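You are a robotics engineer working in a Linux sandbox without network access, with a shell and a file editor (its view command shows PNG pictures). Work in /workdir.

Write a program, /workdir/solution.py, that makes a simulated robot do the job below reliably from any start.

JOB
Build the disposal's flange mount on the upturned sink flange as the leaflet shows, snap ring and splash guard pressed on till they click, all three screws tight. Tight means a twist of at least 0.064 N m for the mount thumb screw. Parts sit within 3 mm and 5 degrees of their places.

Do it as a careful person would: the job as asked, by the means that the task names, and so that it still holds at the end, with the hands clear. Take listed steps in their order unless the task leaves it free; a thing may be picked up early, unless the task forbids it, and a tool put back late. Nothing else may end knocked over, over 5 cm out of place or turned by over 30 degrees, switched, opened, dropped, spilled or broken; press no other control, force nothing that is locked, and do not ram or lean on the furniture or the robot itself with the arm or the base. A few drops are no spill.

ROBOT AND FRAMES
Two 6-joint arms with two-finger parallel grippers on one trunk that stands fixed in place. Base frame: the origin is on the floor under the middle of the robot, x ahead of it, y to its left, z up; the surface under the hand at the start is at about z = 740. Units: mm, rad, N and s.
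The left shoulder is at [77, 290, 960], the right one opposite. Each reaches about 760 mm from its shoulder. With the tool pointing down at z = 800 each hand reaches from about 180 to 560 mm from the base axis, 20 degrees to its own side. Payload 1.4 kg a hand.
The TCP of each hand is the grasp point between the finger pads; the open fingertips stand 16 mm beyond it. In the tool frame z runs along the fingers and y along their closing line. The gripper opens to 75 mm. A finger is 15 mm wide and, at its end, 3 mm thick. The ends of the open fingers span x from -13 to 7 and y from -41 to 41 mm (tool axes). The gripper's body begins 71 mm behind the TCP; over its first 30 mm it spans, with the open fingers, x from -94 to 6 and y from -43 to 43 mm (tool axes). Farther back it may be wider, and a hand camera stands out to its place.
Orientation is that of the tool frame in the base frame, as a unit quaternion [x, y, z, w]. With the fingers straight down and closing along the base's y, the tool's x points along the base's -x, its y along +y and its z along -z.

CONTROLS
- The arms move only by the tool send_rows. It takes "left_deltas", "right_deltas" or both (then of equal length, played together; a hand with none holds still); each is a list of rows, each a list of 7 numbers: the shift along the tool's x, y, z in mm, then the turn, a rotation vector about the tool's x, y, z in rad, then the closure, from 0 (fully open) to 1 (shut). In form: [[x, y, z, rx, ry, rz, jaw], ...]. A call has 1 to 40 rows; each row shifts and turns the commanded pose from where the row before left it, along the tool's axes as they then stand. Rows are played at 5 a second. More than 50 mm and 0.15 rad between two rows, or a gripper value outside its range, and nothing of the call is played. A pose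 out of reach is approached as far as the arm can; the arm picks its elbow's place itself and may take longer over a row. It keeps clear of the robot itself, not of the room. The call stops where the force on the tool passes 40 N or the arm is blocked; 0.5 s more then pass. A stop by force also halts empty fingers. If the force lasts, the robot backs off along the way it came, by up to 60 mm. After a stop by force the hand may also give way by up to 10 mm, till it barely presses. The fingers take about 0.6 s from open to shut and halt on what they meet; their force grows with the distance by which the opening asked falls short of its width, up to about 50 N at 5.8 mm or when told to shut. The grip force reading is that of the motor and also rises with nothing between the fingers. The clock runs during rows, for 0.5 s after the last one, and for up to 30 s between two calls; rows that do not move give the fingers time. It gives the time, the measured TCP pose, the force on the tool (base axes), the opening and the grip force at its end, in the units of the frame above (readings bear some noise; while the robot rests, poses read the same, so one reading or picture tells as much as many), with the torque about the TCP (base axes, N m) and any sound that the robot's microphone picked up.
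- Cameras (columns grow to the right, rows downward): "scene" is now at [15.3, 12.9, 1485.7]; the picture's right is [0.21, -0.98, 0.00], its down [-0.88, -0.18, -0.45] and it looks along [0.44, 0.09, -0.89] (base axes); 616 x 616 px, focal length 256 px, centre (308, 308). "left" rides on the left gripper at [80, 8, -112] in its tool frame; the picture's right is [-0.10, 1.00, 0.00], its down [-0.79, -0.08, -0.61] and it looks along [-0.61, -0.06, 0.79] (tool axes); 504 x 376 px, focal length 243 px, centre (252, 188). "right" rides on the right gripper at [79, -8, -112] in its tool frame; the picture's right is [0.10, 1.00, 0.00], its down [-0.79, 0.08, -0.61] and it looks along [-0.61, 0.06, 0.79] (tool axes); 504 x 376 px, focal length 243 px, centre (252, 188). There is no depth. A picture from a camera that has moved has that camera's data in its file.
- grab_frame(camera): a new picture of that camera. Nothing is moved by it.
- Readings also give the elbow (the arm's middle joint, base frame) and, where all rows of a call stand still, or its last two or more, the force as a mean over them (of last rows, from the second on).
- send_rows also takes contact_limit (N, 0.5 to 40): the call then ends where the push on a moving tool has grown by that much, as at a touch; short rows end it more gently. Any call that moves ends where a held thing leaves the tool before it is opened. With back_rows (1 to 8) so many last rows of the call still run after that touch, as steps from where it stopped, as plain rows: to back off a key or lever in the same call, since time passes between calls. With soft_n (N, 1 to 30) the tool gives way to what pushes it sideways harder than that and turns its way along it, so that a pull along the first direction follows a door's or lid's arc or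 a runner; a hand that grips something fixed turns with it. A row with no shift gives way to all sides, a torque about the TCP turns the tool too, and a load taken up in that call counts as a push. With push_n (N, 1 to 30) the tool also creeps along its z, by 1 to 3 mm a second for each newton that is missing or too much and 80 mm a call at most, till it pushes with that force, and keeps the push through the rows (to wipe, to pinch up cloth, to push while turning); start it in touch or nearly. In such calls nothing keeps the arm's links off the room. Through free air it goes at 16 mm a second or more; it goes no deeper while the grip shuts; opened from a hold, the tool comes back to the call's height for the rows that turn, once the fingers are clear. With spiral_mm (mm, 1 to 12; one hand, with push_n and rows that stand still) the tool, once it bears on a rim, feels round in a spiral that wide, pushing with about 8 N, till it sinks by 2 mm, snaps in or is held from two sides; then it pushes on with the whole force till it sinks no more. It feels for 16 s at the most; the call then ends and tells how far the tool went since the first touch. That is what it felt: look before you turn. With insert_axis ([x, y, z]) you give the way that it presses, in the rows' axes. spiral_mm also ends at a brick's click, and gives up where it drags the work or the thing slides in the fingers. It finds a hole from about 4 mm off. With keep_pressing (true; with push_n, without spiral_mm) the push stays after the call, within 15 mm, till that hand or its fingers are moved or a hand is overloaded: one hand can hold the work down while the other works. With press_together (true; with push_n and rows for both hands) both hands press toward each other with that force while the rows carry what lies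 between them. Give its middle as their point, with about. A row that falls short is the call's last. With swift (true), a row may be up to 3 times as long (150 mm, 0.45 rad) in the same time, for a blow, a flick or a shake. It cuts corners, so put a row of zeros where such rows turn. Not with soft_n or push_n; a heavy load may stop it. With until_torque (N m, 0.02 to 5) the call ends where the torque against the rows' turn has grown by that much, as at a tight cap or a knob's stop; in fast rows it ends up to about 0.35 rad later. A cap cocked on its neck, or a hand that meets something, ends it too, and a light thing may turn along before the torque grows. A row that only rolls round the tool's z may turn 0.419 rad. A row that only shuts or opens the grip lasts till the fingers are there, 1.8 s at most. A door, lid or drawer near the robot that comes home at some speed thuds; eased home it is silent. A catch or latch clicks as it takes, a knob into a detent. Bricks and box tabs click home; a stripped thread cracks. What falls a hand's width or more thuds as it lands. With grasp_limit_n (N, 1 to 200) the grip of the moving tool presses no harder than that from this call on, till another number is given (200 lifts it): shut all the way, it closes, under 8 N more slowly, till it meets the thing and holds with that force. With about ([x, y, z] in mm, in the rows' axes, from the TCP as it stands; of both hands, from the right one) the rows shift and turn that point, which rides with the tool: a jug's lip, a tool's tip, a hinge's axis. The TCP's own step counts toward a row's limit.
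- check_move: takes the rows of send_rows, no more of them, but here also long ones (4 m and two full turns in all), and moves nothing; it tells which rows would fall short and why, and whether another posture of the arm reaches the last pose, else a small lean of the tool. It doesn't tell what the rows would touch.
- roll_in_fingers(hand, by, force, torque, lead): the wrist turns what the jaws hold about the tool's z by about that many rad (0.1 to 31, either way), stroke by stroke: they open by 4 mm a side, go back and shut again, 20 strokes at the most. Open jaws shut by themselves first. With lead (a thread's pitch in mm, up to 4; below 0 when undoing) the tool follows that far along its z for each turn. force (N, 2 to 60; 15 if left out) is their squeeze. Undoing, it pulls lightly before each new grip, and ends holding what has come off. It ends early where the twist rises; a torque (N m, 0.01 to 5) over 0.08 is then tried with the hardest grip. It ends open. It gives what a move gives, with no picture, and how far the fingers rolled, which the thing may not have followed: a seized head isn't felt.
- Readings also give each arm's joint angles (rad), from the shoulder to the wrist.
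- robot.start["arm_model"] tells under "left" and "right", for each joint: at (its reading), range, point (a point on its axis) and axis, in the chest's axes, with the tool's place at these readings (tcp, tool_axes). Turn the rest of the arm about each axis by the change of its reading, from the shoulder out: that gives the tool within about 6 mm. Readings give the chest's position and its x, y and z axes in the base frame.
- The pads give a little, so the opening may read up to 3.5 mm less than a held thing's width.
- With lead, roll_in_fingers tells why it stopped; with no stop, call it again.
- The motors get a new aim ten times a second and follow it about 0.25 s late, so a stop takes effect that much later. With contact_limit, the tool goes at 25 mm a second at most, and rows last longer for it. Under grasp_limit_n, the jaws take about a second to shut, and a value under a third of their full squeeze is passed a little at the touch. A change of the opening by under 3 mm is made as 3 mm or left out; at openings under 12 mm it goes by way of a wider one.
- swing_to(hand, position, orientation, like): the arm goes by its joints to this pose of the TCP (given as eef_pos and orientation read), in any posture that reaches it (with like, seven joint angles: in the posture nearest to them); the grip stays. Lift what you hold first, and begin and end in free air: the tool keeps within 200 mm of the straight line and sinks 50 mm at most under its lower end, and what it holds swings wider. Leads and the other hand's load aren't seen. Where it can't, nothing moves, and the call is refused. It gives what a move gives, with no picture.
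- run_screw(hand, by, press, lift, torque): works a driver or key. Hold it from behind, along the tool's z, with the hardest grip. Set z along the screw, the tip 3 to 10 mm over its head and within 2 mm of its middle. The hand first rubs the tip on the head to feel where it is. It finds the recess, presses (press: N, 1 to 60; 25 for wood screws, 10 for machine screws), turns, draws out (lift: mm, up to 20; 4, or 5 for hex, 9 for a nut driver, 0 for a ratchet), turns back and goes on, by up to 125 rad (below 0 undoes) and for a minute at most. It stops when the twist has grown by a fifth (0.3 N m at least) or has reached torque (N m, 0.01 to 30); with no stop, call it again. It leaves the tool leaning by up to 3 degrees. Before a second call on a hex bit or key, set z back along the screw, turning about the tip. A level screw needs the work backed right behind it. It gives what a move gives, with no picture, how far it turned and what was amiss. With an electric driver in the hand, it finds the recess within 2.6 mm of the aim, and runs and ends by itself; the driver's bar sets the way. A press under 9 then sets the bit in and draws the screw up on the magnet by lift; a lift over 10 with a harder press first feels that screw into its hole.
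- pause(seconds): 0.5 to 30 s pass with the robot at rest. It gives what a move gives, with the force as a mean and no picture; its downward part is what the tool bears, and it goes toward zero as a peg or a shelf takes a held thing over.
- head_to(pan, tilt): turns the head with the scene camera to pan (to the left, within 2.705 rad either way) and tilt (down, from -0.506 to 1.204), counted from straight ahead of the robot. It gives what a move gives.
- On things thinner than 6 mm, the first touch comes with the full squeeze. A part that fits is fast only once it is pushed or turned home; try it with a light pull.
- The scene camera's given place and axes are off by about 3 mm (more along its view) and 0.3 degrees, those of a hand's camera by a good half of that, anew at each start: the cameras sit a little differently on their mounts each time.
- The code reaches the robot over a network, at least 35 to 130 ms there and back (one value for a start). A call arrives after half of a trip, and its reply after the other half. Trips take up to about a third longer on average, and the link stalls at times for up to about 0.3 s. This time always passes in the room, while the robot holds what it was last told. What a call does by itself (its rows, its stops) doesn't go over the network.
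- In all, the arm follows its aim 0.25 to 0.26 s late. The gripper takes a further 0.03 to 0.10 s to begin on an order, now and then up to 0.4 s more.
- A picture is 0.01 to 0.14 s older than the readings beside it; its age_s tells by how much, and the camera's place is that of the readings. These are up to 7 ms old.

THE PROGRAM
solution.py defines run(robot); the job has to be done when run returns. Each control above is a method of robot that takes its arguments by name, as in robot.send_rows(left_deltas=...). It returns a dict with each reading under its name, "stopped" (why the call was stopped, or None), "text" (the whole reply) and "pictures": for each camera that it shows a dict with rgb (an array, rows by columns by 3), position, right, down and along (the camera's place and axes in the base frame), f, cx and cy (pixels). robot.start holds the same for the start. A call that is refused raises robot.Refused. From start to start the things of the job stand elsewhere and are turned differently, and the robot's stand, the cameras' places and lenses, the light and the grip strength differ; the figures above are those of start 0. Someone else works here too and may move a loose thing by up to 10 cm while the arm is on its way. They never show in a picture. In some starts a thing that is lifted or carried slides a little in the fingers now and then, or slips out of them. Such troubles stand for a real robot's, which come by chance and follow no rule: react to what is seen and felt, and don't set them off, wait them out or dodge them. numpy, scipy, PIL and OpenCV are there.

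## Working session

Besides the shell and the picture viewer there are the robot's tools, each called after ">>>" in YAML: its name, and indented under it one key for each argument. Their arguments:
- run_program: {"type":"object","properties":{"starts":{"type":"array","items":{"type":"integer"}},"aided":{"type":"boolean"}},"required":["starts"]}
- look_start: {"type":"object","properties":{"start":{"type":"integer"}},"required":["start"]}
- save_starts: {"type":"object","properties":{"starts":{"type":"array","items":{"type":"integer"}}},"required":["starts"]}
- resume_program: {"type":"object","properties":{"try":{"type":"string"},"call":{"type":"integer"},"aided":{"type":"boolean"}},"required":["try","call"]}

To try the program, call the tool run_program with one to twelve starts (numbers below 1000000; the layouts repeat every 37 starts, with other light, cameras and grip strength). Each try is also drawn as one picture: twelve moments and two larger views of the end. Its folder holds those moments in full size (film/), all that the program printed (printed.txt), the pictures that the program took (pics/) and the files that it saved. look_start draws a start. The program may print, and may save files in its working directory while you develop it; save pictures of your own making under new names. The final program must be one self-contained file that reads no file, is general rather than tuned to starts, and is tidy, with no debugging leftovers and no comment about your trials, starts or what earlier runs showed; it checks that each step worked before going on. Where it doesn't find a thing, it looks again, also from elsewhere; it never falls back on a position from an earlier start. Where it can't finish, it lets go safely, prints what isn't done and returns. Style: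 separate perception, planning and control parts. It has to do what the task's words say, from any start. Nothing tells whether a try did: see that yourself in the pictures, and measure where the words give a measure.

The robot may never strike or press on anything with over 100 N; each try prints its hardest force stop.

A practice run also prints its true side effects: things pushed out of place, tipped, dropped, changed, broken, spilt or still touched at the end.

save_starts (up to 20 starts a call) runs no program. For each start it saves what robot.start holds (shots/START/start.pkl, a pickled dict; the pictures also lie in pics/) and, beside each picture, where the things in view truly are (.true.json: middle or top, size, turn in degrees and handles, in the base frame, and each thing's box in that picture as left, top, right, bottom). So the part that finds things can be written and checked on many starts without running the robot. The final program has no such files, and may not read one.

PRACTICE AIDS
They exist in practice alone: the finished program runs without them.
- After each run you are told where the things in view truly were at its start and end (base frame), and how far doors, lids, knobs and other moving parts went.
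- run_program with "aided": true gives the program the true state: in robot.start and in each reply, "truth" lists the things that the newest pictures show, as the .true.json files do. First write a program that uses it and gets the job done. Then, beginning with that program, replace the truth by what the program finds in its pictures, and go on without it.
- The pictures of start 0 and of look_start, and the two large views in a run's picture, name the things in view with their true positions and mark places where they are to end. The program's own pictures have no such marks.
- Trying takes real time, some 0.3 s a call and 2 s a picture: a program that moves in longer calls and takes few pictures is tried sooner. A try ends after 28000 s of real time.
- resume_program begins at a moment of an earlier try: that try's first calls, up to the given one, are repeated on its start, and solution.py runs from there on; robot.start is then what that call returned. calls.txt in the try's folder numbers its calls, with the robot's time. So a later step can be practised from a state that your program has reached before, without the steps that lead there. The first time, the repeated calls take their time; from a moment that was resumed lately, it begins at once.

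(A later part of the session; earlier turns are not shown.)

```bash
cd /workdir && cat src/g_arm.py src/h_plan.py
```

```text
# ======================================================================
# Planning: the arm's model
# ======================================================================

def twist(axis, point, angle):
    matrix = rotation(axis * angle)
    return pose(matrix, point - matrix @ point)


class Kinematics:
    """One arm as its motors read it: a turret, three joints in a plane, and a wrist."""

    def __init__(self, model, chest):
        self.moving = [i for i, axis in enumerate(model["axis"]) if norm(axis) > 0.5]
        self.rest, self.limits, points, axes = (np.array(model[k], float)[self.moving]
                                                for k in ("at", "range", "point", "axis"))
        self.points, self.axes = points + chest, axes / np.linalg.norm(axes, axis=1, keepdims=True)
        self.tool = pose(Rotation.from_matrix(np.array(model["tool_axes"]).T).as_matrix(),
                         np.array(model["tcp"]) + chest)
        self.base = self.points[0]
        along = np.linalg.lstsq(np.c_[self.axes[4], -self.axes[5]], self.points[5] - self.points[4], rcond=None)[0]
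        wrist = self.points[4] + along[0] * self.axes[4]
        self.wrist = apply(inverse(self.tool), wrist)
        self.ahead = np.cross(self.axes[1], UP)
        chain = np.diff([*self.points[:4], wrist], axis=0)
        self.links = chain @ self.ahead + 1j * chain[:, 2]

    def forward(self, joints):
        """The tool's pose, and a point on each joint's axis with that axis."""
        frame, points, axes = np.eye(4), [], []
        for point, axis, angle in zip(self.points, self.axes, joints - self.rest):
            points.append(apply(frame, point))
            axes.append(frame[:3, :3] @ axis)
            frame = frame @ twist(axis, point, angle)
        return frame @ self.tool, np.array(points), np.array(axes)

    def solve(self, target):
        """The joint angles for a pose with the elbow up, or None beyond the arm's length."""
        wrist = apply(target, self.wrist) - self.base
        heading = math.atan2(wrist[1], wrist[0])
        ahead = np.array([math.cos(heading), math.sin(heading), 0])
        pointing, resting = target[:3, 2], self.tool[:3, 2]
        pitch = -np.angle(complex(pointing @ ahead, pointing[2]) / complex(resting @ self.ahead, resting[2]))
        span = complex(wrist @ ahead, wrist[2]) - self.links[0] - self.links[3] * np.exp(-1j * pitch)
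        upper, fore, length = abs(self.links[1]), abs(self.links[2]), abs(span)
        if not 30 < length < upper + fore - 0.01:
            return None
        raised = np.angle(span) + math.acos((upper ** 2 + length ** 2 - fore ** 2) / (2 * upper * length))
        shoulder = -wrap(raised - np.angle(self.links[1]))
        elbow = -wrap(np.angle((span - upper * np.exp(1j * raised)) / self.links[2])) - shoulder
        turret = wrap(heading - math.atan2(self.ahead[1], self.ahead[0])) * self.axes[0, 2]
        left = rotation(self.axes[1] * -pitch) @ rotation(self.axes[0] * -turret) @ target[:3, :3]
        swing = math.atan2(np.cross(resting, left[:, 2]) @ self.axes[4], resting @ left[:, 2])
        roll = rotation_vector(rotation(self.axes[4] * -swing) @ left @ self.tool[:3, :3].T) @ self.axes[5]
        joints = self.rest + [turret, shoulder, elbow, pitch - shoulder - elbow, swing, roll]
        joints[5] = wrap(joints[5])
        return joints

    def margin(self, joints):
        """How far the joints are from their limits and the elbow from being straight."""
        if joints is None:
            return -1.0
        return min((joints - self.limits[:, 0]).min(), (self.limits[:, 1] - joints).min(), joints[2] - 0.3)


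class Calibration:
    """Learns where the tool truly is from pictures of the board, which lies level on the table.

    Unknown are the joints' zeros, the wrist's sag, the shoulder's pose, the camera's mount and the board's place.
    """

    SPREAD = np.array([0.005, 0.02, 0.02, 0.05, 0.05, 0.025, 0.007, 0.007,
                       3, 3, 5, 0.008, 0.012, 0.002, 0.6, 0.6, 0.8, 0.002, 0.002, 0.002])
    EXPECTED = np.array([0, 0.018, -0.01, 0, 0, 0, 0.011, 0.019, 0, 0, 0, 0, -0.012, 0, 0, 0, 0, 0, 0, 0])
    SLACK = np.array([0.0033, 0.0005, 0, 0.0002, 0.0008, 0.0008])
    NOISE = np.diag(np.array([0.8, 0.8, 1.2, 0.003, 0.003, 0.003]) ** 2)

    def __init__(self, kinematics, mount):
        self.kinematics, self.mount = kinematics, mount
        self.forget()

    def forget(self):
        self.values, self.sightings, self.board, self.misfit = self.EXPECTED.copy(), [], None, 0.0

    def _model(self, joints, way):
        tool, points, axes = self.kinematics.forward(joints)
        weight = np.cross(apply(tool, (-35, 0, -100)) - points[3:5], (0, 0, -0.01))
        load = (weight * axes[3:5]).sum(1)
        angles = self.values[:6] - self.SLACK * way
        angles[3:5] += self.values[6:8] * load
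        error = shift(*self.values[8:11]) @ twist(self.values[11:14], points[0], 1.0)
        for axis, point, angle in zip(axes, points, angles):
            error = error @ twist(axis, point, angle)
        return error @ tool, points, axes, load

    def tool(self, joints, way=0.0):
        """The tool's true pose; way tells, from -1 to 1, in which direction each motor last pulled."""
        return self._model(joints, way)[0]

    def camera(self, tool):
        return tool @ nudged(self.mount, self.values[14:20])

    def joints_for(self, target, way=0.0, passes=3):
        """The joint angles that truly bring the tool to a pose, or None."""
        joints = self.kinematics.solve(target)
        for _ in range(passes):
            if joints is None:
                return None
            joints = self.kinematics.solve(
                self.kinematics.forward(joints)[0] @ inverse(self.tool(joints, way)) @ target)
        return joints

    def learn(self, joints, way, fit):
        """Takes in a fit of the board, seen at these joint angles."""
        covariance = 3 * np.linalg.inv(fit.information + 1e-4 * np.eye(6)) + self.NOISE
        if self.board is None:
            self.board = level(*fit.frame[:2, 3], TABLE, yaw_of(fit.frame))
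        self.sightings.append((joints, way, inverse(fit.view.camera) @ fit.frame, np.linalg.inv(covariance)))
        for robust in (False, False, True, True):
            self._improve(robust)

    def agree_with(self, other):
        """Shifts this arm's idea of the table to the other arm's, unless the board was moved in between."""
        gap = other.board[:3, 3] - self.board[:3, 3]
        if norm(gap) < 45:
            self.values[8:11] += gap
            self.board = shift(*gap) @ self.board

    def _improve(self, robust):
        count = len(self.values)
        normal = np.diag(np.r_[1 / self.SPREAD ** 2, 1e-6, 1e-6, 1e-6])
        pull = np.r_[(self.EXPECTED - self.values) / self.SPREAD ** 2, 0, 0, 0]
        self.misfit = norm((self.EXPECTED - self.values) / self.SPREAD) ** 2
        for joints, way, seen, weight in self.sightings:
            tool, points, axes, load = self._model(joints, way)
            camera = self.camera(tool)
            frame = camera @ seen
            miss, place, slope = offset(frame, self.board), frame[:3, 3], np.zeros((6, count + 3))
            slope[:, :6] = np.c_[np.cross(axes, place - points), axes].T
            slope[:, 6:8] = slope[:, 3:5] * load
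            for first, basis, pivot in ((8, np.eye(3), points[0]), (14, tool[:3, :3].T, camera[:3, 3])):
                slope[:3, first:first + 3] = basis.T
                slope[:, first + 3:first + 6] = np.c_[np.cross(basis, place - pivot), basis].T
            slope[[0, 1, 5], [count, count + 1, count + 2]] = -1
            self.misfit += miss @ weight @ miss
            if robust:
                weight = weight / (1 + miss @ weight @ miss / 20)
            normal += slope.T @ weight @ slope
            pull -= slope.T @ weight @ miss
        step = np.linalg.solve(normal, pull)
        self.values = self.values + step[:count]
        self.board = nudged(self.board, np.r_[step[count:count + 2], 0, 0, 0, step[-1]])


# ======================================================================
# Planning: grasps, viewpoints and paths
# ======================================================================

TIP = np.array([4.6, 0, 16.0])
PASSING = 900.0
CAGE = 30.0
ROUND = range(0, 360, 15)


def attitude(yaw, lean):
    """The tool pointing down, its camera side turned by yaw from the robot and its wrist leaning to that side."""
    return turn(z=yaw) @ DOWN @ turn(y=-lean)


def tips_at(point, yaw, lean, x=TIP[0]):
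    return shift(*point) @ attitude(yaw, lean) @ shift(-x, 0, -TIP[2])


def viewpoint(point, yaw, lean, distance):
    """A tool pose from which the hand's camera sees a point just short of the fingertips."""
    facing = attitude(yaw, lean)
    place = point - apply(facing, [80 - distance * math.sin(20 * DEG), 0, distance * math.cos(20 * DEG) - 112])
    return pose(facing, (*place[:2], max(place[2], TABLE + 135)))


def hand_points(opening):
    """Points on the outline of the fingers, the gripper's body and the camera, in the tool frame."""
    points = [(104, y, -108) for y in (-15, 15)]
    points += [(x, y, -71) for x in (7, -27, -60, -94) for y in (-67, -33, 0, 33, 67)]
    for z, thickness in ((16, 2), (12, 2.5), (8, 3.2), (0, 4.7), (-10, 6.6), (-20, 10), (-32, 15), (-45, 20)):
        back = min(2.6, 0.95 * z - 14)
        points += [(x, sign * (opening / 2 + y), z) for sign in (-1, 1)
                   for x, y in ((6.6, 0), (6.6, thickness), (back / 2 + 3.3, thickness / 2), (back, 1))]
    return np.array(points, float)


@dataclass
class Pinch:
    """A way to hold a ring's wall or tab, or at radius 0 a screw's head, with the fingertips at a height on the part.

    The jaws close along the radius, or edgewise, across it.
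    """

    radius: float
    azimuths: Sequence[int]
    tips: float
    opening: float
    widths: tuple
    edgewise: bool = False

    def grasps(self, lean):
        """The tool's poses on the part."""
        return [turn(z=azimuth * DEG) @ tips_at((self.radius, 0, self.tips), yaw * DEG, lean, 1 + 8 * max(0.0, lean))
                for azimuth in self.azimuths for yaw in ((0, 180) if self.edgewise else (-90, 90))]

    def holds(self, opening):
        return self.widths[0] <= opening <= self.widths[1]


@dataclass(eq=False)
class Part:
    """A loose part. Heights are those of its underside over the table.

    It lies about so high and tilted by so much. On the board it starts on at its entry, is let go at its
    lowest, and comes to rest at its seat. The spare pinch only serves to turn it where it lies.
    """

    name: str
    shape: Shape
    weight: float
    lying: float
    sway: float
    entry: float
    lowest: float
    seat: float
    pinches: Sequence[Pinch]
    spare: Optional[Pinch] = None

    @property
    def resting_shape(self):
        return SCREW_IN_SLEEVE if self.shape is SCREW else self.shape

    def lies_ready(self, frame):
        """Whether this is a pose in which it may lie on the table."""
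        return frame[2, 3] < TABLE + self.lying + 10 and tilt_of(frame) < 10 * DEG

    def leeway(self, spread, keys=False):
        turning = keys and self.shape in (GASKET, MOUNTING_RING)
        return [spread, spread, 6, self.sway, self.sway, 0.06 if turning else 0.001]

    def yaws(self):
        """The yaws that it may have on the board, each with a cost if it is not as the leaflet shows."""
        step = 360 // self.shape.folds if self.shape.folds else ROUND.step
        return [(yaw * DEG, 0 if yaw % step == 0 else 10 + abs(wrap(yaw, step)) / 100) for yaw in ROUND]


BETWEEN_LUGS = [lug + gap for lug in (90, 210, 330) for gap in (30, 45, 60, 75, 90)]
BY_HEAD = Pinch(0, ROUND[:12], 39.5, 34, (15, 23))
FIBER_GASKET = Part("fiber gasket", GASKET, 0.3, 11, 0.08, 74, 35, 34,
                    [Pinch(74.3, [0], 5, 22, (0.7, 6)), Pinch(74.3, [0], 4, 32, (12, 20), edgewise=True)],
                    Pinch(51, ROUND[3:-2], -0.5, 34, (13, 21)))
BACKUP = Part("backup ring", BACKUP_RING, 1.6, 4, 0.03, 74, 39, 37, [Pinch(66.6, ROUND, 2.8, 22, (0.7, 6))])
MOUNTING = Part("mounting ring", MOUNTING_RING, 2.1, 4, 0.03, 74, 69, 40, [Pinch(46.6, BETWEEN_LUGS, 7, 26, (4, 11))])
SNAP = Part("snap ring", SNAP_RING, 0.2, 10, 0.12, 74, 69, 58,
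            [Pinch(46.6, [0], 7, 22, (0.7, 6)), Pinch(46.6, [0], 6, 30, (10, 18), edgewise=True)],
            Pinch(44.8, ROUND[3:-2], -0.5, 22, (1.5, 7)))
THUMB_SCREW = Part("thumb screw", SCREW, 0.3, 7, 0.02, 56, 47, 47.5, [Pinch(0, ROUND[:12], 36, 34, (15, 23))])
SPLASH_GUARD = Part("splash guard", GUARD, 0.5, 4, 0.03, 74, 68, 68, [Pinch(35.6, ROUND, 13.5, 22, (1.5, 8))])
PARTS = FIBER_GASKET, BACKUP, MOUNTING, SNAP, THUMB_SCREW, SPLASH_GUARD


class Arm:
    """Tells how well one arm can take a pose.

    Cupboards may hang beside the work, so wrist and elbow keep within a span about as wide as the trays lie.
    """

    def __init__(self, kinematics, calibration):
        self.kinematics, self.calibration, self.body = kinematics, calibration, Shape()
        self.span, self.clearance = 345.0, 9.0
        self.body.solid(-1, 9000, 0, CHEST_TOP, (CHEST_FRONT - 9000, 0))
        self.body.solid(-1, 60, 0, 1060, kinematics.base[:2])

    def work_over(self, trays):
        if len(trays):
            self.span = max(self.span, np.percentile(trays[:, 1] * np.sign(self.kinematics.base[1]), 99) + 20)

    def heading(self, point):
        return math.atan2(*(point[:2] - self.kinematics.base[:2])[::-1])

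    def distance(self, point):
        return norm(point[:2] - self.kinematics.base[:2])

    @staticmethod
    def is_blind(tool):
        """Whether the robot's chest hides the fingertips from the hand's camera."""
        tip, eye = apply(tool, [TIP, (80, 0, -112)])
        return tip[2] < CHEST_TOP < eye[2] and np.interp(CHEST_TOP, [tip[2], eye[2]], [tip[0], eye[0]]) < CHEST_FRONT

    def body_gap(self, joints, points):
        """How near points that ride with the tool come to the robot's body."""
        return self.body.gap(apply(self.kinematics.forward(joints)[0], points))

    def strain(self, tool, opening=0.0, obstacles=(), room=3.0):
        """0 for an easy pose, up to about 2 near the arm's limits, and infinite for one that it cannot take."""
        joints = self.calibration.joints_for(tool, passes=2)
        margin, points = self.kinematics.margin(joints), hand_points(opening)
        if margin < 0.06:
            return math.inf
        reading, (_, _, elbow, *_), _ = self.kinematics.forward(joints)
        outside = max(abs(apply(tool, self.kinematics.wrist)[1]), abs(elbow[1]) + 40) - self.span
        body = self.body.gap(apply(reading, points)) - self.clearance
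        gap = min((shape.gap(apply(inverse(frame) @ tool, points)) for shape, frame in obstacles), default=99)
        if outside > 40 or body < 0 or gap < room:
            return math.inf
        costs = 1.2 - 3 * margin, 2 - body / 8, 0.6 - 0.1 * (gap - room), outside / 15, 4 * self.is_blind(tool)
        return sum(max(0.0, cost) for cost in costs)

    def within_reach(self, tool):
        """The pose, or else the nearest one toward the middle of the arm's range; None if there is none."""
        heading = self.heading(tool[:3, 3])
        easy = self.kinematics.base[:2] + 330 * np.array([math.cos(heading), math.sin(heading)])
        way = np.array([max(easy[0], 350), np.clip(easy[1], -220, 220)]) - tool[:2, 3]
        poses = (shift(*share * way, 0) @ tool for share in np.linspace(0, 1, 2 + int(norm(way) / 15)))
        return next((frame for frame in poses if self.strain(frame, 30) < 1.1), None)


class Transfer:
    """Plans how one arm takes a part from where it lies to one of its goals, which are given with their costs."""

    LEANS = (0, 0), (10, 0.1), (20, 0.5), (-10, 0.8), (27, 1.2), (35, 2.5)

    def __init__(self, arm, part, around_start, around_goal):
        self.arm, self.part, self.known = arm, part, {}
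        self.around_start, self.around_goal = around_start + [(TABLE_TOP, np.eye(4))], around_goal

    def _strain(self, tool, lift, opening, obstacles):
        key = (lift, opening, *np.round(tool[:3].ravel() * 100).astype(int))
            self.known[key] = self.arm.strain(tool, opening, obstacles)
            if self.known[key] < math.inf:
                self.known[key] += self.arm.strain(shift(0, 0, lift) @ tool, opening)

    def _taking(self, tool, pinch):
        return self._strain(tool, 60, pinch.opening, self.around_start)

    def _giving(self, tool, pinch):
        return self._strain(shift(0, 0, 3) @ tool, 40, 14 + pinch.widths[1], self.around_goal)

    def _easiest(self, pinches, start, goals, letting_go):
        """The least cost, with its pinch and grasp."""
        best = math.inf, None, None
        for (lean, lean_cost), pinch in itertools.product(self.LEANS, pinches):
            effort = lean_cost + pinch.edgewise + 2.5 * (pinch is self.part.spare)
            for grasp in pinch.grasps(lean * DEG) if effort < best[0] else ():
                taking = effort + self._taking(start @ grasp, pinch)
                for goal, goal_cost in goals:
                    if taking + goal_cost < best[0]:
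                        cost = taking + goal_cost + letting_go(goal @ grasp, pinch)
                        best = min(best, (cost, pinch, grasp), key=lambda option: option[0])
        return best

    def plan(self, start, goals, home=None):
        """The cost, the pinch and the grasp; and how to lay the part down at its home first, if that is easier."""
        part = self.part
        best = *self._easiest(part.pinches, start, goals, self._giving), None
        for angle in ROUND if home is not None and part.spare else ():
            turned = home @ turn(z=angle * DEG)
            onward = 2 + abs(wrap(angle, 360)) / 1000 + self._easiest(part.pinches, turned, goals[:1], self._giving)[0]
            if onward < best[0]:
                first = self._easiest([*part.pinches, part.spare], start, [(turned, onward)], self._taking)
                best = min(best, (*first, turned), key=lambda option: option[0])
        return best


def plan_drag(arms, board, trays):
    """The pull toward the robot after which both arms work best on the board.

    The board keeps off the trays, and comes hardly nearer than they lie, so that it stays on the table.
    """
    def covered(frame):
        local = apply(inverse(frame), np.c_[trays, np.full(len(trays), TABLE)])
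        return (np.abs(local[:, :2]).max(1) < 108).sum()

    def cost(pull):
        near, far = sorted(arm.distance(board[:3, 3] + pull) for arm in arms)
        return max(0, near - 440) + 0.7 * max(0, far - 510) + 0.1 * norm(pull) + 12 * pull.any()

    front = apply(board, [(x, y, 0) for x in (-100, 100) for y in (-100, 100)])[:, 0].min()
    room = min(board[0, 3] - 380, front - np.percentile(trays[:, 0], 1) + 30) if len(trays) else 0
    pulls = [np.zeros(3)]
    for angle in np.arange(-30, 31, 10) * DEG:
        for length in range(20, 111, 5):
            pull = -length * np.array([math.cos(angle), math.sin(angle), 0])
            if -pull[0] > room or covered(shift(*pull) @ board) > covered(board) + 3:
                break
            pulls.append(pull)
    return min(pulls, key=cost)


def plan_hold(arm, board, pull, tips, obstacles):
    """The pinch of the neck's wall, relative to the board, by which the arm can best pull the board; or None."""
    ahead = (math.atan2(pull[1], pull[0]) - yaw_of(board)) / DEG

    def cost(option):
        tool = board @ option[0]
        return option[1] * DEG + arm.strain(tool, 22, obstacles) + arm.strain(shift(0, 0, 40) @ tool) \
            + arm.strain(shift(*pull) @ tool, 22)

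    best = min(((grasp, abs(side) + lean) for side in range(-60, 61, 15) for lean in (0, 10, 20)
                for grasp in Pinch(40.5, [ahead + side], tips, 22, (2, 8)).grasps(lean * DEG)), key=cost)
    return best[0] if cost(best) < math.inf else None


@dataclass
class Push:
    """The tool's pose on the board as it presses a part home, and how far aside of that it comes down."""

    tool: np.ndarray
    opening: float
    approach: float = 0.0


def plan_ring_pushes(arm, board, ear):
    """Pushes on the snap ring, the best first, with the open fingertips astride the neck and off the ring's ear."""
    def straddle(azimuth):
        return turn(z=azimuth) @ tips_at((19, 0, SNAP.seat + 1), 0, 0, 6.6)

    def cost(azimuth):
        tool = board @ straddle(azimuth)
        if min(abs(wrap(azimuth + side * 61 * DEG - ear)) for side in (-1, 1)) < 24 * DEG:
            return math.inf
        return arm.strain(tool, 75) + arm.strain(shift(0, 0, 50) @ tool, 75) + arm.distance(tool[:3, 3]) / 100

    options, chosen = sorted((cost(azimuth), azimuth) for azimuth in np.array(ROUND) * DEG), []
    for value, azimuth in options:
        if value < math.inf and all(abs(wrap(azimuth - other)) > 40 * DEG for other in chosen):
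            chosen.append(azimuth)
    return [Push(straddle(azimuth), 75, 1.8) for azimuth in chosen]


def plan_guard_pushes(arm, board, _yaw):
    """Pushes on the guard's rim with both fingertips."""
    ahead = arm.heading(board[:3, 3]) - yaw_of(board)
    return [Push(min((tips_at((0, 0, SPLASH_GUARD.seat + 21), ahead + yaw, lean * DEG) for lean in (0, 10, 20)),
                     key=lambda tool: arm.strain(shift(0, 0, 21) @ board @ tool, 69)), 69)
            for yaw in (0, 0.8, -0.8)]


def over_head(head, yaw, lean):
    """The tool's pose that has a screw's head between the fingertips."""
    return tips_at(head, yaw, lean, 8 * lean)


def plan_stroke(arm, head, obstacles):
    """The tool's lean, and its yaws over the longest clockwise turn that it can give a screw's head."""
    best = 0, []
    for lean in (0, 8 * DEG, 14 * DEG):
        run = []
        for yaw in arm.heading(head) + np.arange(104, -105, -8) * DEG:
            tool = over_head(head, yaw, lean)
            fits = arm.strain(tool, 34, obstacles) + arm.strain(shift(0, 0, 30) @ tool) < math.inf
            run = run + [yaw] if fits else []
            best = max(best, (lean, run), key=lambda option: len(option[1]))
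        if len(best[1]) >= 20:
            break
    return best


def plan_lug(arm, ring, lugs, may_turn):
    """The one of these lugs on which the arm can best work, and by how much to turn the mounting ring for that."""
    def cost(option):
        lug, angle = option
        distance = arm.distance(apply(ring @ turn(z=lug + angle), (LUG_RING, 0, 0)))
        return max(0, distance - 440) + distance / 50 + 12 * bool(angle) + abs(angle) / DEG / 6

    return min(itertools.product(lugs, np.arange(-120, 121, 10) * DEG if may_turn else [0.0]), key=cost)


def plan_push(arms, ring, screws, angle):
    """How open jaws can lead a screw's head round the neck.

    Gives the arm, the tool's pose on the mounting ring, and as much of the angle as it can go; or None.
    """
    def cost(option):
        arm, grasp, awkward = option
        tools = [ring @ turn(z=way) @ grasp for way in (0, angle / 2, angle + math.copysign(12 * DEG, angle))]
        return awkward + sum(arm.strain(tool, CAGE) + arm.strain(shift(0, 0, 30) @ tool)
                             + arm.distance(tool[:3, 3]) / 300 for tool in tools)

    options = [(arm, turn(z=lug) @ over_head((LUG_RING, 0, height + BY_HEAD.tips), side + skew, lean),
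                abs(skew) + 2 * lean)
               for arm in arms for lug, height in screws.items() for side in (0, math.pi)
               for skew in (0, -20 * DEG, 20 * DEG) for lean in (0, 14 * DEG)]
    for most in (70 * DEG, 35 * DEG, 15 * DEG):
        angle = float(np.clip(angle, -most, most))
        best = min(options, key=cost)
        if cost(best) < math.inf:
            return best[0], best[1], angle
    return None
```

```bash
cd /workdir && cat src/k_hand.py dev/devtools.py dev/s7.py
```

```text
# ======================================================================
# Control: one hand
# ======================================================================

class Trouble(Exception):
    """A step did not work."""


class OutOfReach(Trouble):
    """The arm cannot take a pose."""


class Hand:
    """Moves one tool to true poses, allowing for the arm's errors, friction and give."""

    LAG = np.array([4.5, 11, 9, 6, 8, 7]) / 1000
    STIFFNESS = np.array([80, 80, 80, 10, 10, 10]) * 1000

    def __init__(self, robot, side):
        self.robot, self.side, self.sign = robot, side, 1 if side == "left" else -1
        self.kinematics = Kinematics(robot.start["arm_model"][side], np.array(robot.start["chest position"]))
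        self._read(robot.start)
        self.aim, self.closure, self.report = self.reading, 1 - min(self.opening, 75) / 75, ""
        self.way, self.sag, self.load = np.zeros(6), np.zeros(6), None
        picture = robot.start["pictures"][side]
        axes = Rotation.from_matrix(np.c_[picture["right"], picture["down"], picture["along"]]).as_matrix()
        self.calibration = Calibration(self.kinematics, inverse(self.reading) @ pose(axes, picture["position"]))
        self.arm = Arm(self.kinematics, self.calibration)

    def _read(self, reply):
        self.reading = pose(Rotation.from_quat(reply[self.side + "_orientation"]).as_matrix(),
                            reply[self.side + "_eef_pos"])
        self.opening = reply[self.side + "_gripper_width"]
        self.force = np.array(reply[self.side + "_contact_force"])
        self.posture = [float(angle) for angle in reply[self.side + "_joint angles"]]
        self.joints = self.kinematics.solve(self.reading)
        if self.joints is None:
            self.joints = np.array(self.posture)[self.kinematics.moving]

    @property
    def tool(self):
        return self.calibration.tool(self.joints, self.way)

    def look(self):
        """A picture, taken once the arm has stopped swaying."""
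        for _ in range(6):
            before = self.reading
            self._read(self.robot.pause(seconds=0.5))
            if norm(offset(self.reading, before)[:3]) < 0.5:
                break
            LOG('      sway', offset(self.reading, before)[:3])  # dev
        picture = self.robot.grab_frame(camera=self.side)["pictures"][self.side]
        view = View(picture, self.calibration.camera(self.tool), self.side, self.opening)
        KEEP(self, view)  # dev
        return view

    def joints_for(self, target, way=None):
        joints = self.calibration.joints_for(target, self.way if way is None else way)
        if self.kinematics.margin(joints) < 0:
            raise OutOfReach(f"the {self.side} hand cannot reach {target[:3, 3].round()}")
        return joints

    def send(self, aims, rest=0, **options):
        """Plays rows through these aims, which are poses as the motors read them; tells whether all were played."""
        rows, last, pace = [], self.aim, 2.5 if options.get("swift") else 1
        for aim in aims:
            start, change = last, offset(aim, last)
            parts = math.ceil(max(1e-6, norm(change[:3]) / 45, norm(change[3:]) / 0.148) / pace)
            for part in range(1, parts + 1):
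                point = nudged(start, change * part / parts)
                step, last = inverse(last) @ point, point
                rows.append([*map(float, step[:3, 3]), *map(float, rotation_vector(step)), float(self.closure)])
        rows += [[0, 0, 0, 0, 0, 0, float(self.closure)]] * rest
        self.report = ""
        for first in range(0, len(rows), 40):
            reply = self.robot.send_rows(**{self.side + "_deltas": rows[first:first + 40]}, **options)
            self._read(reply)
            self.report += reply["text"]
            if reply["stopped"] or "out of reach" in reply["text"]:
                self.aim, self.sag = self.reading, np.zeros(6)
                self.renew_aim()
                return False
        self.aim = last
        return True

    def renew_aim(self):
        """Gives the arm its aim anew, as a stop of either hand resets the aims of both."""
        try:
            self._read(self.robot.swing_to(hand=self.side, position=self.aim[:3, 3].tolist(), like=self.posture,
                                           orientation=Rotation.from_matrix(self.aim[:3, :3]).as_quat().tolist()))
        except self.robot.Refused:
            pass

    def _give(self, joints, force, point):
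        """How far the soft joints give when the tool exerts a force at a point."""
        tool, points, axes = self.kinematics.forward(joints)
        return np.cross(axes, apply(tool, point) - points) @ force / self.STIFFNESS

    def _aim_for(self, joints):
        lift = self._give(joints, self.load.part.weight * UP, self.load.held[:3, 3]) if self.load else 0
        return self.kinematics.forward(joints + self.LAG * self.way + self.sag + lift)[0]

    def _insist(self, played):
        if played:
            return
        if "out of reach" in self.report:
            self.arm.clearance += 4
            raise OutOfReach(f"the {self.side} hand fell short")
        raise Trouble(f"the {self.side} hand was stopped")

    def follow(self, path, rest=1, **options):
        """Moves through joint angles, each motor leading by what its friction takes."""
        aims, farthest = [], self.joints
        for joints in path:
            change = joints - farthest
            moving = (change * self.way > 0) | (np.abs(change) > 0.002)
            self.way, farthest = np.where(moving, np.sign(change), self.way), np.where(moving, joints, farthest)
            aims.append(self._aim_for(joints))
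        return self.send(aims, rest, **options)

    def move(self, *targets, stride=25.0):
        """Goes straight from pose to pose."""
        path = []
        for start, target in zip((self.tool, *targets), targets):
            change = offset(target, start)
            count = max(1, math.ceil(norm(change[:3]) / stride), math.ceil(norm(change[3:]) * 250 / stride))
            path += [self.joints_for(nudged(start, change * k / count)) for k in range(1, count + 1)]
        self._insist(self.follow(path))

    def rise(self, height, stride=25.0):
        """Goes up by a height, and toward the robot as far as the arm's length makes it."""
        above = shift(0, 0, height) @ self.tool
        if self.kinematics.margin(self.calibration.joints_for(above, self.way)) < 0.02:
            above = self.arm.within_reach(above)
        if above is None:
            raise OutOfReach(f"the {self.side} hand cannot rise")
        self.move(above, stride=stride)

    def lift_to(self, height):
        if self.tool[2, 3] < height - 5:
            self.rise(height - self.tool[2, 3])

    def swing(self, target, stride=25.0):
        """Goes to a pose by the joints, never sinking under the lower end, and bowing out round the robot's body."""
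        start, goal, first = self.joints, self.joints_for(target), self.tool
        count = max(1, math.ceil(norm(target[:3, 3] - first[:3, 3]) / stride),
                    math.ceil(np.abs(goal - start).max() * 250 / stride))
        outline = np.vstack([hand_points(self.opening), *([self.load.outline] if self.load else [])])
        room = min(22, self.arm.body_gap(start, outline), self.arm.body_gap(goal, outline)) - 2

        def waypoint(share, bow):
            joints = start + (goal - start) * share
            frame = shift(bow * math.sin(math.pi * share), 0, 0) @ self.calibration.tool(joints)
            frame[2, 3] = max(frame[2, 3], min(first[2, 3], target[2, 3]))
            moved = self.calibration.joints_for(frame)
            return moved if self.kinematics.margin(moved) > 0 else joints

        for bow in range(0, 101, 20):
            path = [waypoint(k / count, bow) for k in range(1, count)]
            if all(self.arm.body_gap(joints, outline) > room for joints in path):
                break
        if bow: LOG('      bow', bow)  # dev
        self._insist(self.follow(path + [goal]))

    def travel(self, target, height=PASSING):
        """Goes up to a clear height, across, and down to a pose."""
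        self.lift_to(height)
        above = shift(0, 0, max(0.0, height - target[2, 3])) @ target
        if self.kinematics.margin(self.calibration.joints_for(above, self.way)) < 0.02:
            above = self.arm.within_reach(above)
        if above is None:
            raise OutOfReach(f"the {self.side} hand cannot reach {target[:3, 3].round()}")
        self.swing(above)
        if not np.allclose(above, target):
            self.move(target)

    def settle(self, target, tolerance=0.5, run_up=15.0, tries=5, point=(0, 0, 0)):
        """Comes down on a pose again and again, till the given point of the tool stops on its mark."""
        change = self.joints_for(target) - self.joints_for(shift(0, 0, run_up) @ target)
        way = np.where(np.abs(change) > 0.004, np.sign(change), [1, 1, -1, -1, 1, 1])
        goal = self.joints_for(target, way)
        start = goal - way * np.maximum(np.abs(change), [0.012, 0.025, 0.025, 0.02, 0.02, 0.02])
        for attempt in range(tries):
            lifted = shift(0, 0, max(0.0, target[2, 3] + run_up / 2 - self.tool[2, 3])) @ self.tool
            self._insist(self.follow([self.joints_for(lifted), start - 0.004 * way]))
            self.way = way
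            self._insist(self.send([self._aim_for(start + (goal - start) * k / 3) for k in range(4)], 1))
            self.sag = self.sag + (goal - self.joints) / min(3.0, attempt + 1.3)
            self.sag /= max(1.0, np.abs(self.sag).max() / 0.025)
            miss = apply(self.tool, point) - apply(target, point)
            LOG('      settle', attempt, 'miss', miss, 'f', self.force, 'sag', self.sag * 1000)  # dev
            if norm(miss[:2]) < tolerance and abs(miss[2]) < 2 * tolerance:
                return

    def bear(self, targets, forces, rest=1):
        """Leans on poses with forces, by aiming as far beyond them as the soft joints give."""
        path = [self.joints_for(target) for target in targets]
        return self.send([self.kinematics.forward(joints + self._give(joints, force, TIP))[0]
                          for joints, force in zip(path, forces)], rest)

    def grip(self, opening, force=200):
        self.closure, self.sag = 1 - opening / 75, np.zeros(6)
        self.send([], 1, grasp_limit_n=force)

    def park(self):
        home = pose(DOWN, (290, self.sign * 330, 960))
        if norm(self.tool[:3, 3] - home[:3, 3]) > 40:
            self.travel(home)


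import pickle, sys, os, io, time, traceback
np.set_printoptions(precision=2, suppress=True, linewidth=250)
_out = open('out.txt', 'w')
SPY = [None]
def LOG(*a): print('%4d' % (SPY[0].n if SPY[0] else 0), *a, file=_out); _out.flush()
ORIGIN = {'upturned sink flange': (0, 0, -37), 'mounting ring': (0, -6.5, -8), 'backup ring': (0, 0, -6),
          'fiber gasket': (-8, 0, -8), 'snap ring': (-1, 0, -7.5), 'splash guard': (0, 0, -10.5), 'mount thumb screw': (0, 0, -25.5)}
def true_frame(t): return level(*t['centre'], t['yaw'] * DEG) @ shift(*ORIGIN[t['name']])
def fmt(T): return '[%.1f %.1f %.1f | yaw %.1f tilt %.1f,%.1f]' % (*T[:3, 3], yaw_of(T if T[2, 2] > 0 else T @ DOWN) / DEG, *(T[:2, 2] * np.sign(T[2, 2]) / DEG))
def TRUE(name, rel=False):
    ts = SPY[0].truth or []; b = [t for t in ts if t['name'] == 'upturned sink flange']; o = []
    for t in ts:
        if t['name'].endswith(name):
            T = true_frame(t)
            if rel and b:
                T = inverse(true_frame(b[0])) @ T
                if norm(T[:2, 3]) > 120: continue
            o.append('(%.0f %.0f %.0f y%.0f t%d)' % (*T[:3, 3], yaw_of(T) / DEG, t['tilt']))
    return 'TRUE ' + ' '.join(o) if o else ''
class Spy:
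    def __init__(s, robot): s.r = robot; s.start = robot.start; s.Refused = robot.Refused; s.n = 0; s.truth = None; s.clock = 0; SPY[0] = s
    def __getattr__(s, k):
        if k.startswith('__'): raise AttributeError(k)
        def call(**kw):
            s.n += 1
            try: d = getattr(s.r, k)(**kw)
            except s.Refused as e: LOG('   REFUSED', k, e); raise
            if k == 'grab_frame': s.truth = d.get('truth'); s.pic = list(d['pictures'].values())[0]
            else:
                s.clock = d.get('clock', s.clock); s.last = d
                extra = [l for l in d['text'].split('\n') if not l.startswith(('clock', 'left_', 'right_', 'chest', 'head pan', 'left joints allow', 'right joints allow', 'stops so far', 'hardest press of base'))]
                if extra: LOG('   [t=%.0f %s %s]' % (s.clock, k, {a: b for a, b in kw.items() if a in ('until_torque', 'push_n', 'contact_limit')}), extra)
            return d
        return call
def KEEP(hand, view):
    s = SPY[0]; view.n = s.n
    pickle.dump(dict(png=cv2.imencode('.png', s.pic['rgb'])[1], pic={k: v for k, v in s.pic.items() if k != 'rgb'}, camera=view.camera, side=hand.side, opening=hand.opening, tool=hand.tool, joints=hand.joints, way=hand.way, truth=s.truth), open('p%04d.pkl' % s.n, 'wb'))
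def SHOW(view, tag, items):
    names = {id(v): k for k, v in globals().items() if isinstance(v, Shape)}
    with open('shown.pkl', 'ab') as f: pickle.dump((view.n, tag, [(names[id(s)], T) for s, T in items]), f)
def _named(): return {k: v for k, v in globals().items() if isinstance(v, (Shape, Part))} | {k + str(i): p for k, v in globals().items() if isinstance(v, Part) for i, p in enumerate([*v.pinches, v.spare]) if p}
def CHECKPOINT(job, name):
    ids = {id(v): k for k, v in _named().items()}; ids[id(SPY[0])] = 'robot'
    class P(pickle.Pickler):
        def persistent_id(self, o):
            if id(o) in ids: return ids[id(o)]
            if isinstance(o, type) and o.__name__ in globals() and globals()[o.__name__] is o and o.__module__ == __name__: return 'class ' + o.__name__
    with open('ck%04d.pkl' % SPY[0].n, 'wb') as f: P(f).dump((SPY[0].n, job))
    LOG('CHECKPOINT', name, 't=%.0f' % SPY[0].clock)
def RESTORE(robot, path):
    class U(pickle.Unpickler):
        def persistent_load(self, k): return robot if k == 'robot' else (_named() | globals())[k.split()[-1]]
    robot.n, job = U(open(path, 'rb')).load(); return job
"""summary of a batch"""
import re,sys,glob
for f in sorted(glob.glob('runs/%s_start*/out.txt'%sys.argv[1])):
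    print(f); name=''; att=[]
    for l in open(f):
        if 'CHECKPOINT' in l: name=l.split('CHECKPOINT')[1].split(' t=')[0].strip()
        if 'TROUBLE' in l or 'REFUSED' in l or ('heard' in l and 'snap' not in l) or ('stopped' in l and 'torque grew' not in l) or 'out of reach' in l: print('    ',name,':',l.strip()[:220])
        m=re.search(r'goal (\S+) (\S+)',l)
        if m and float(m[2])>9: print('    ',name,':',l.strip())
        m=re.search(r'attempts (\d+)',l)
        if m: att.append(m[1])
    print('     attempts',' '.join(att))
```

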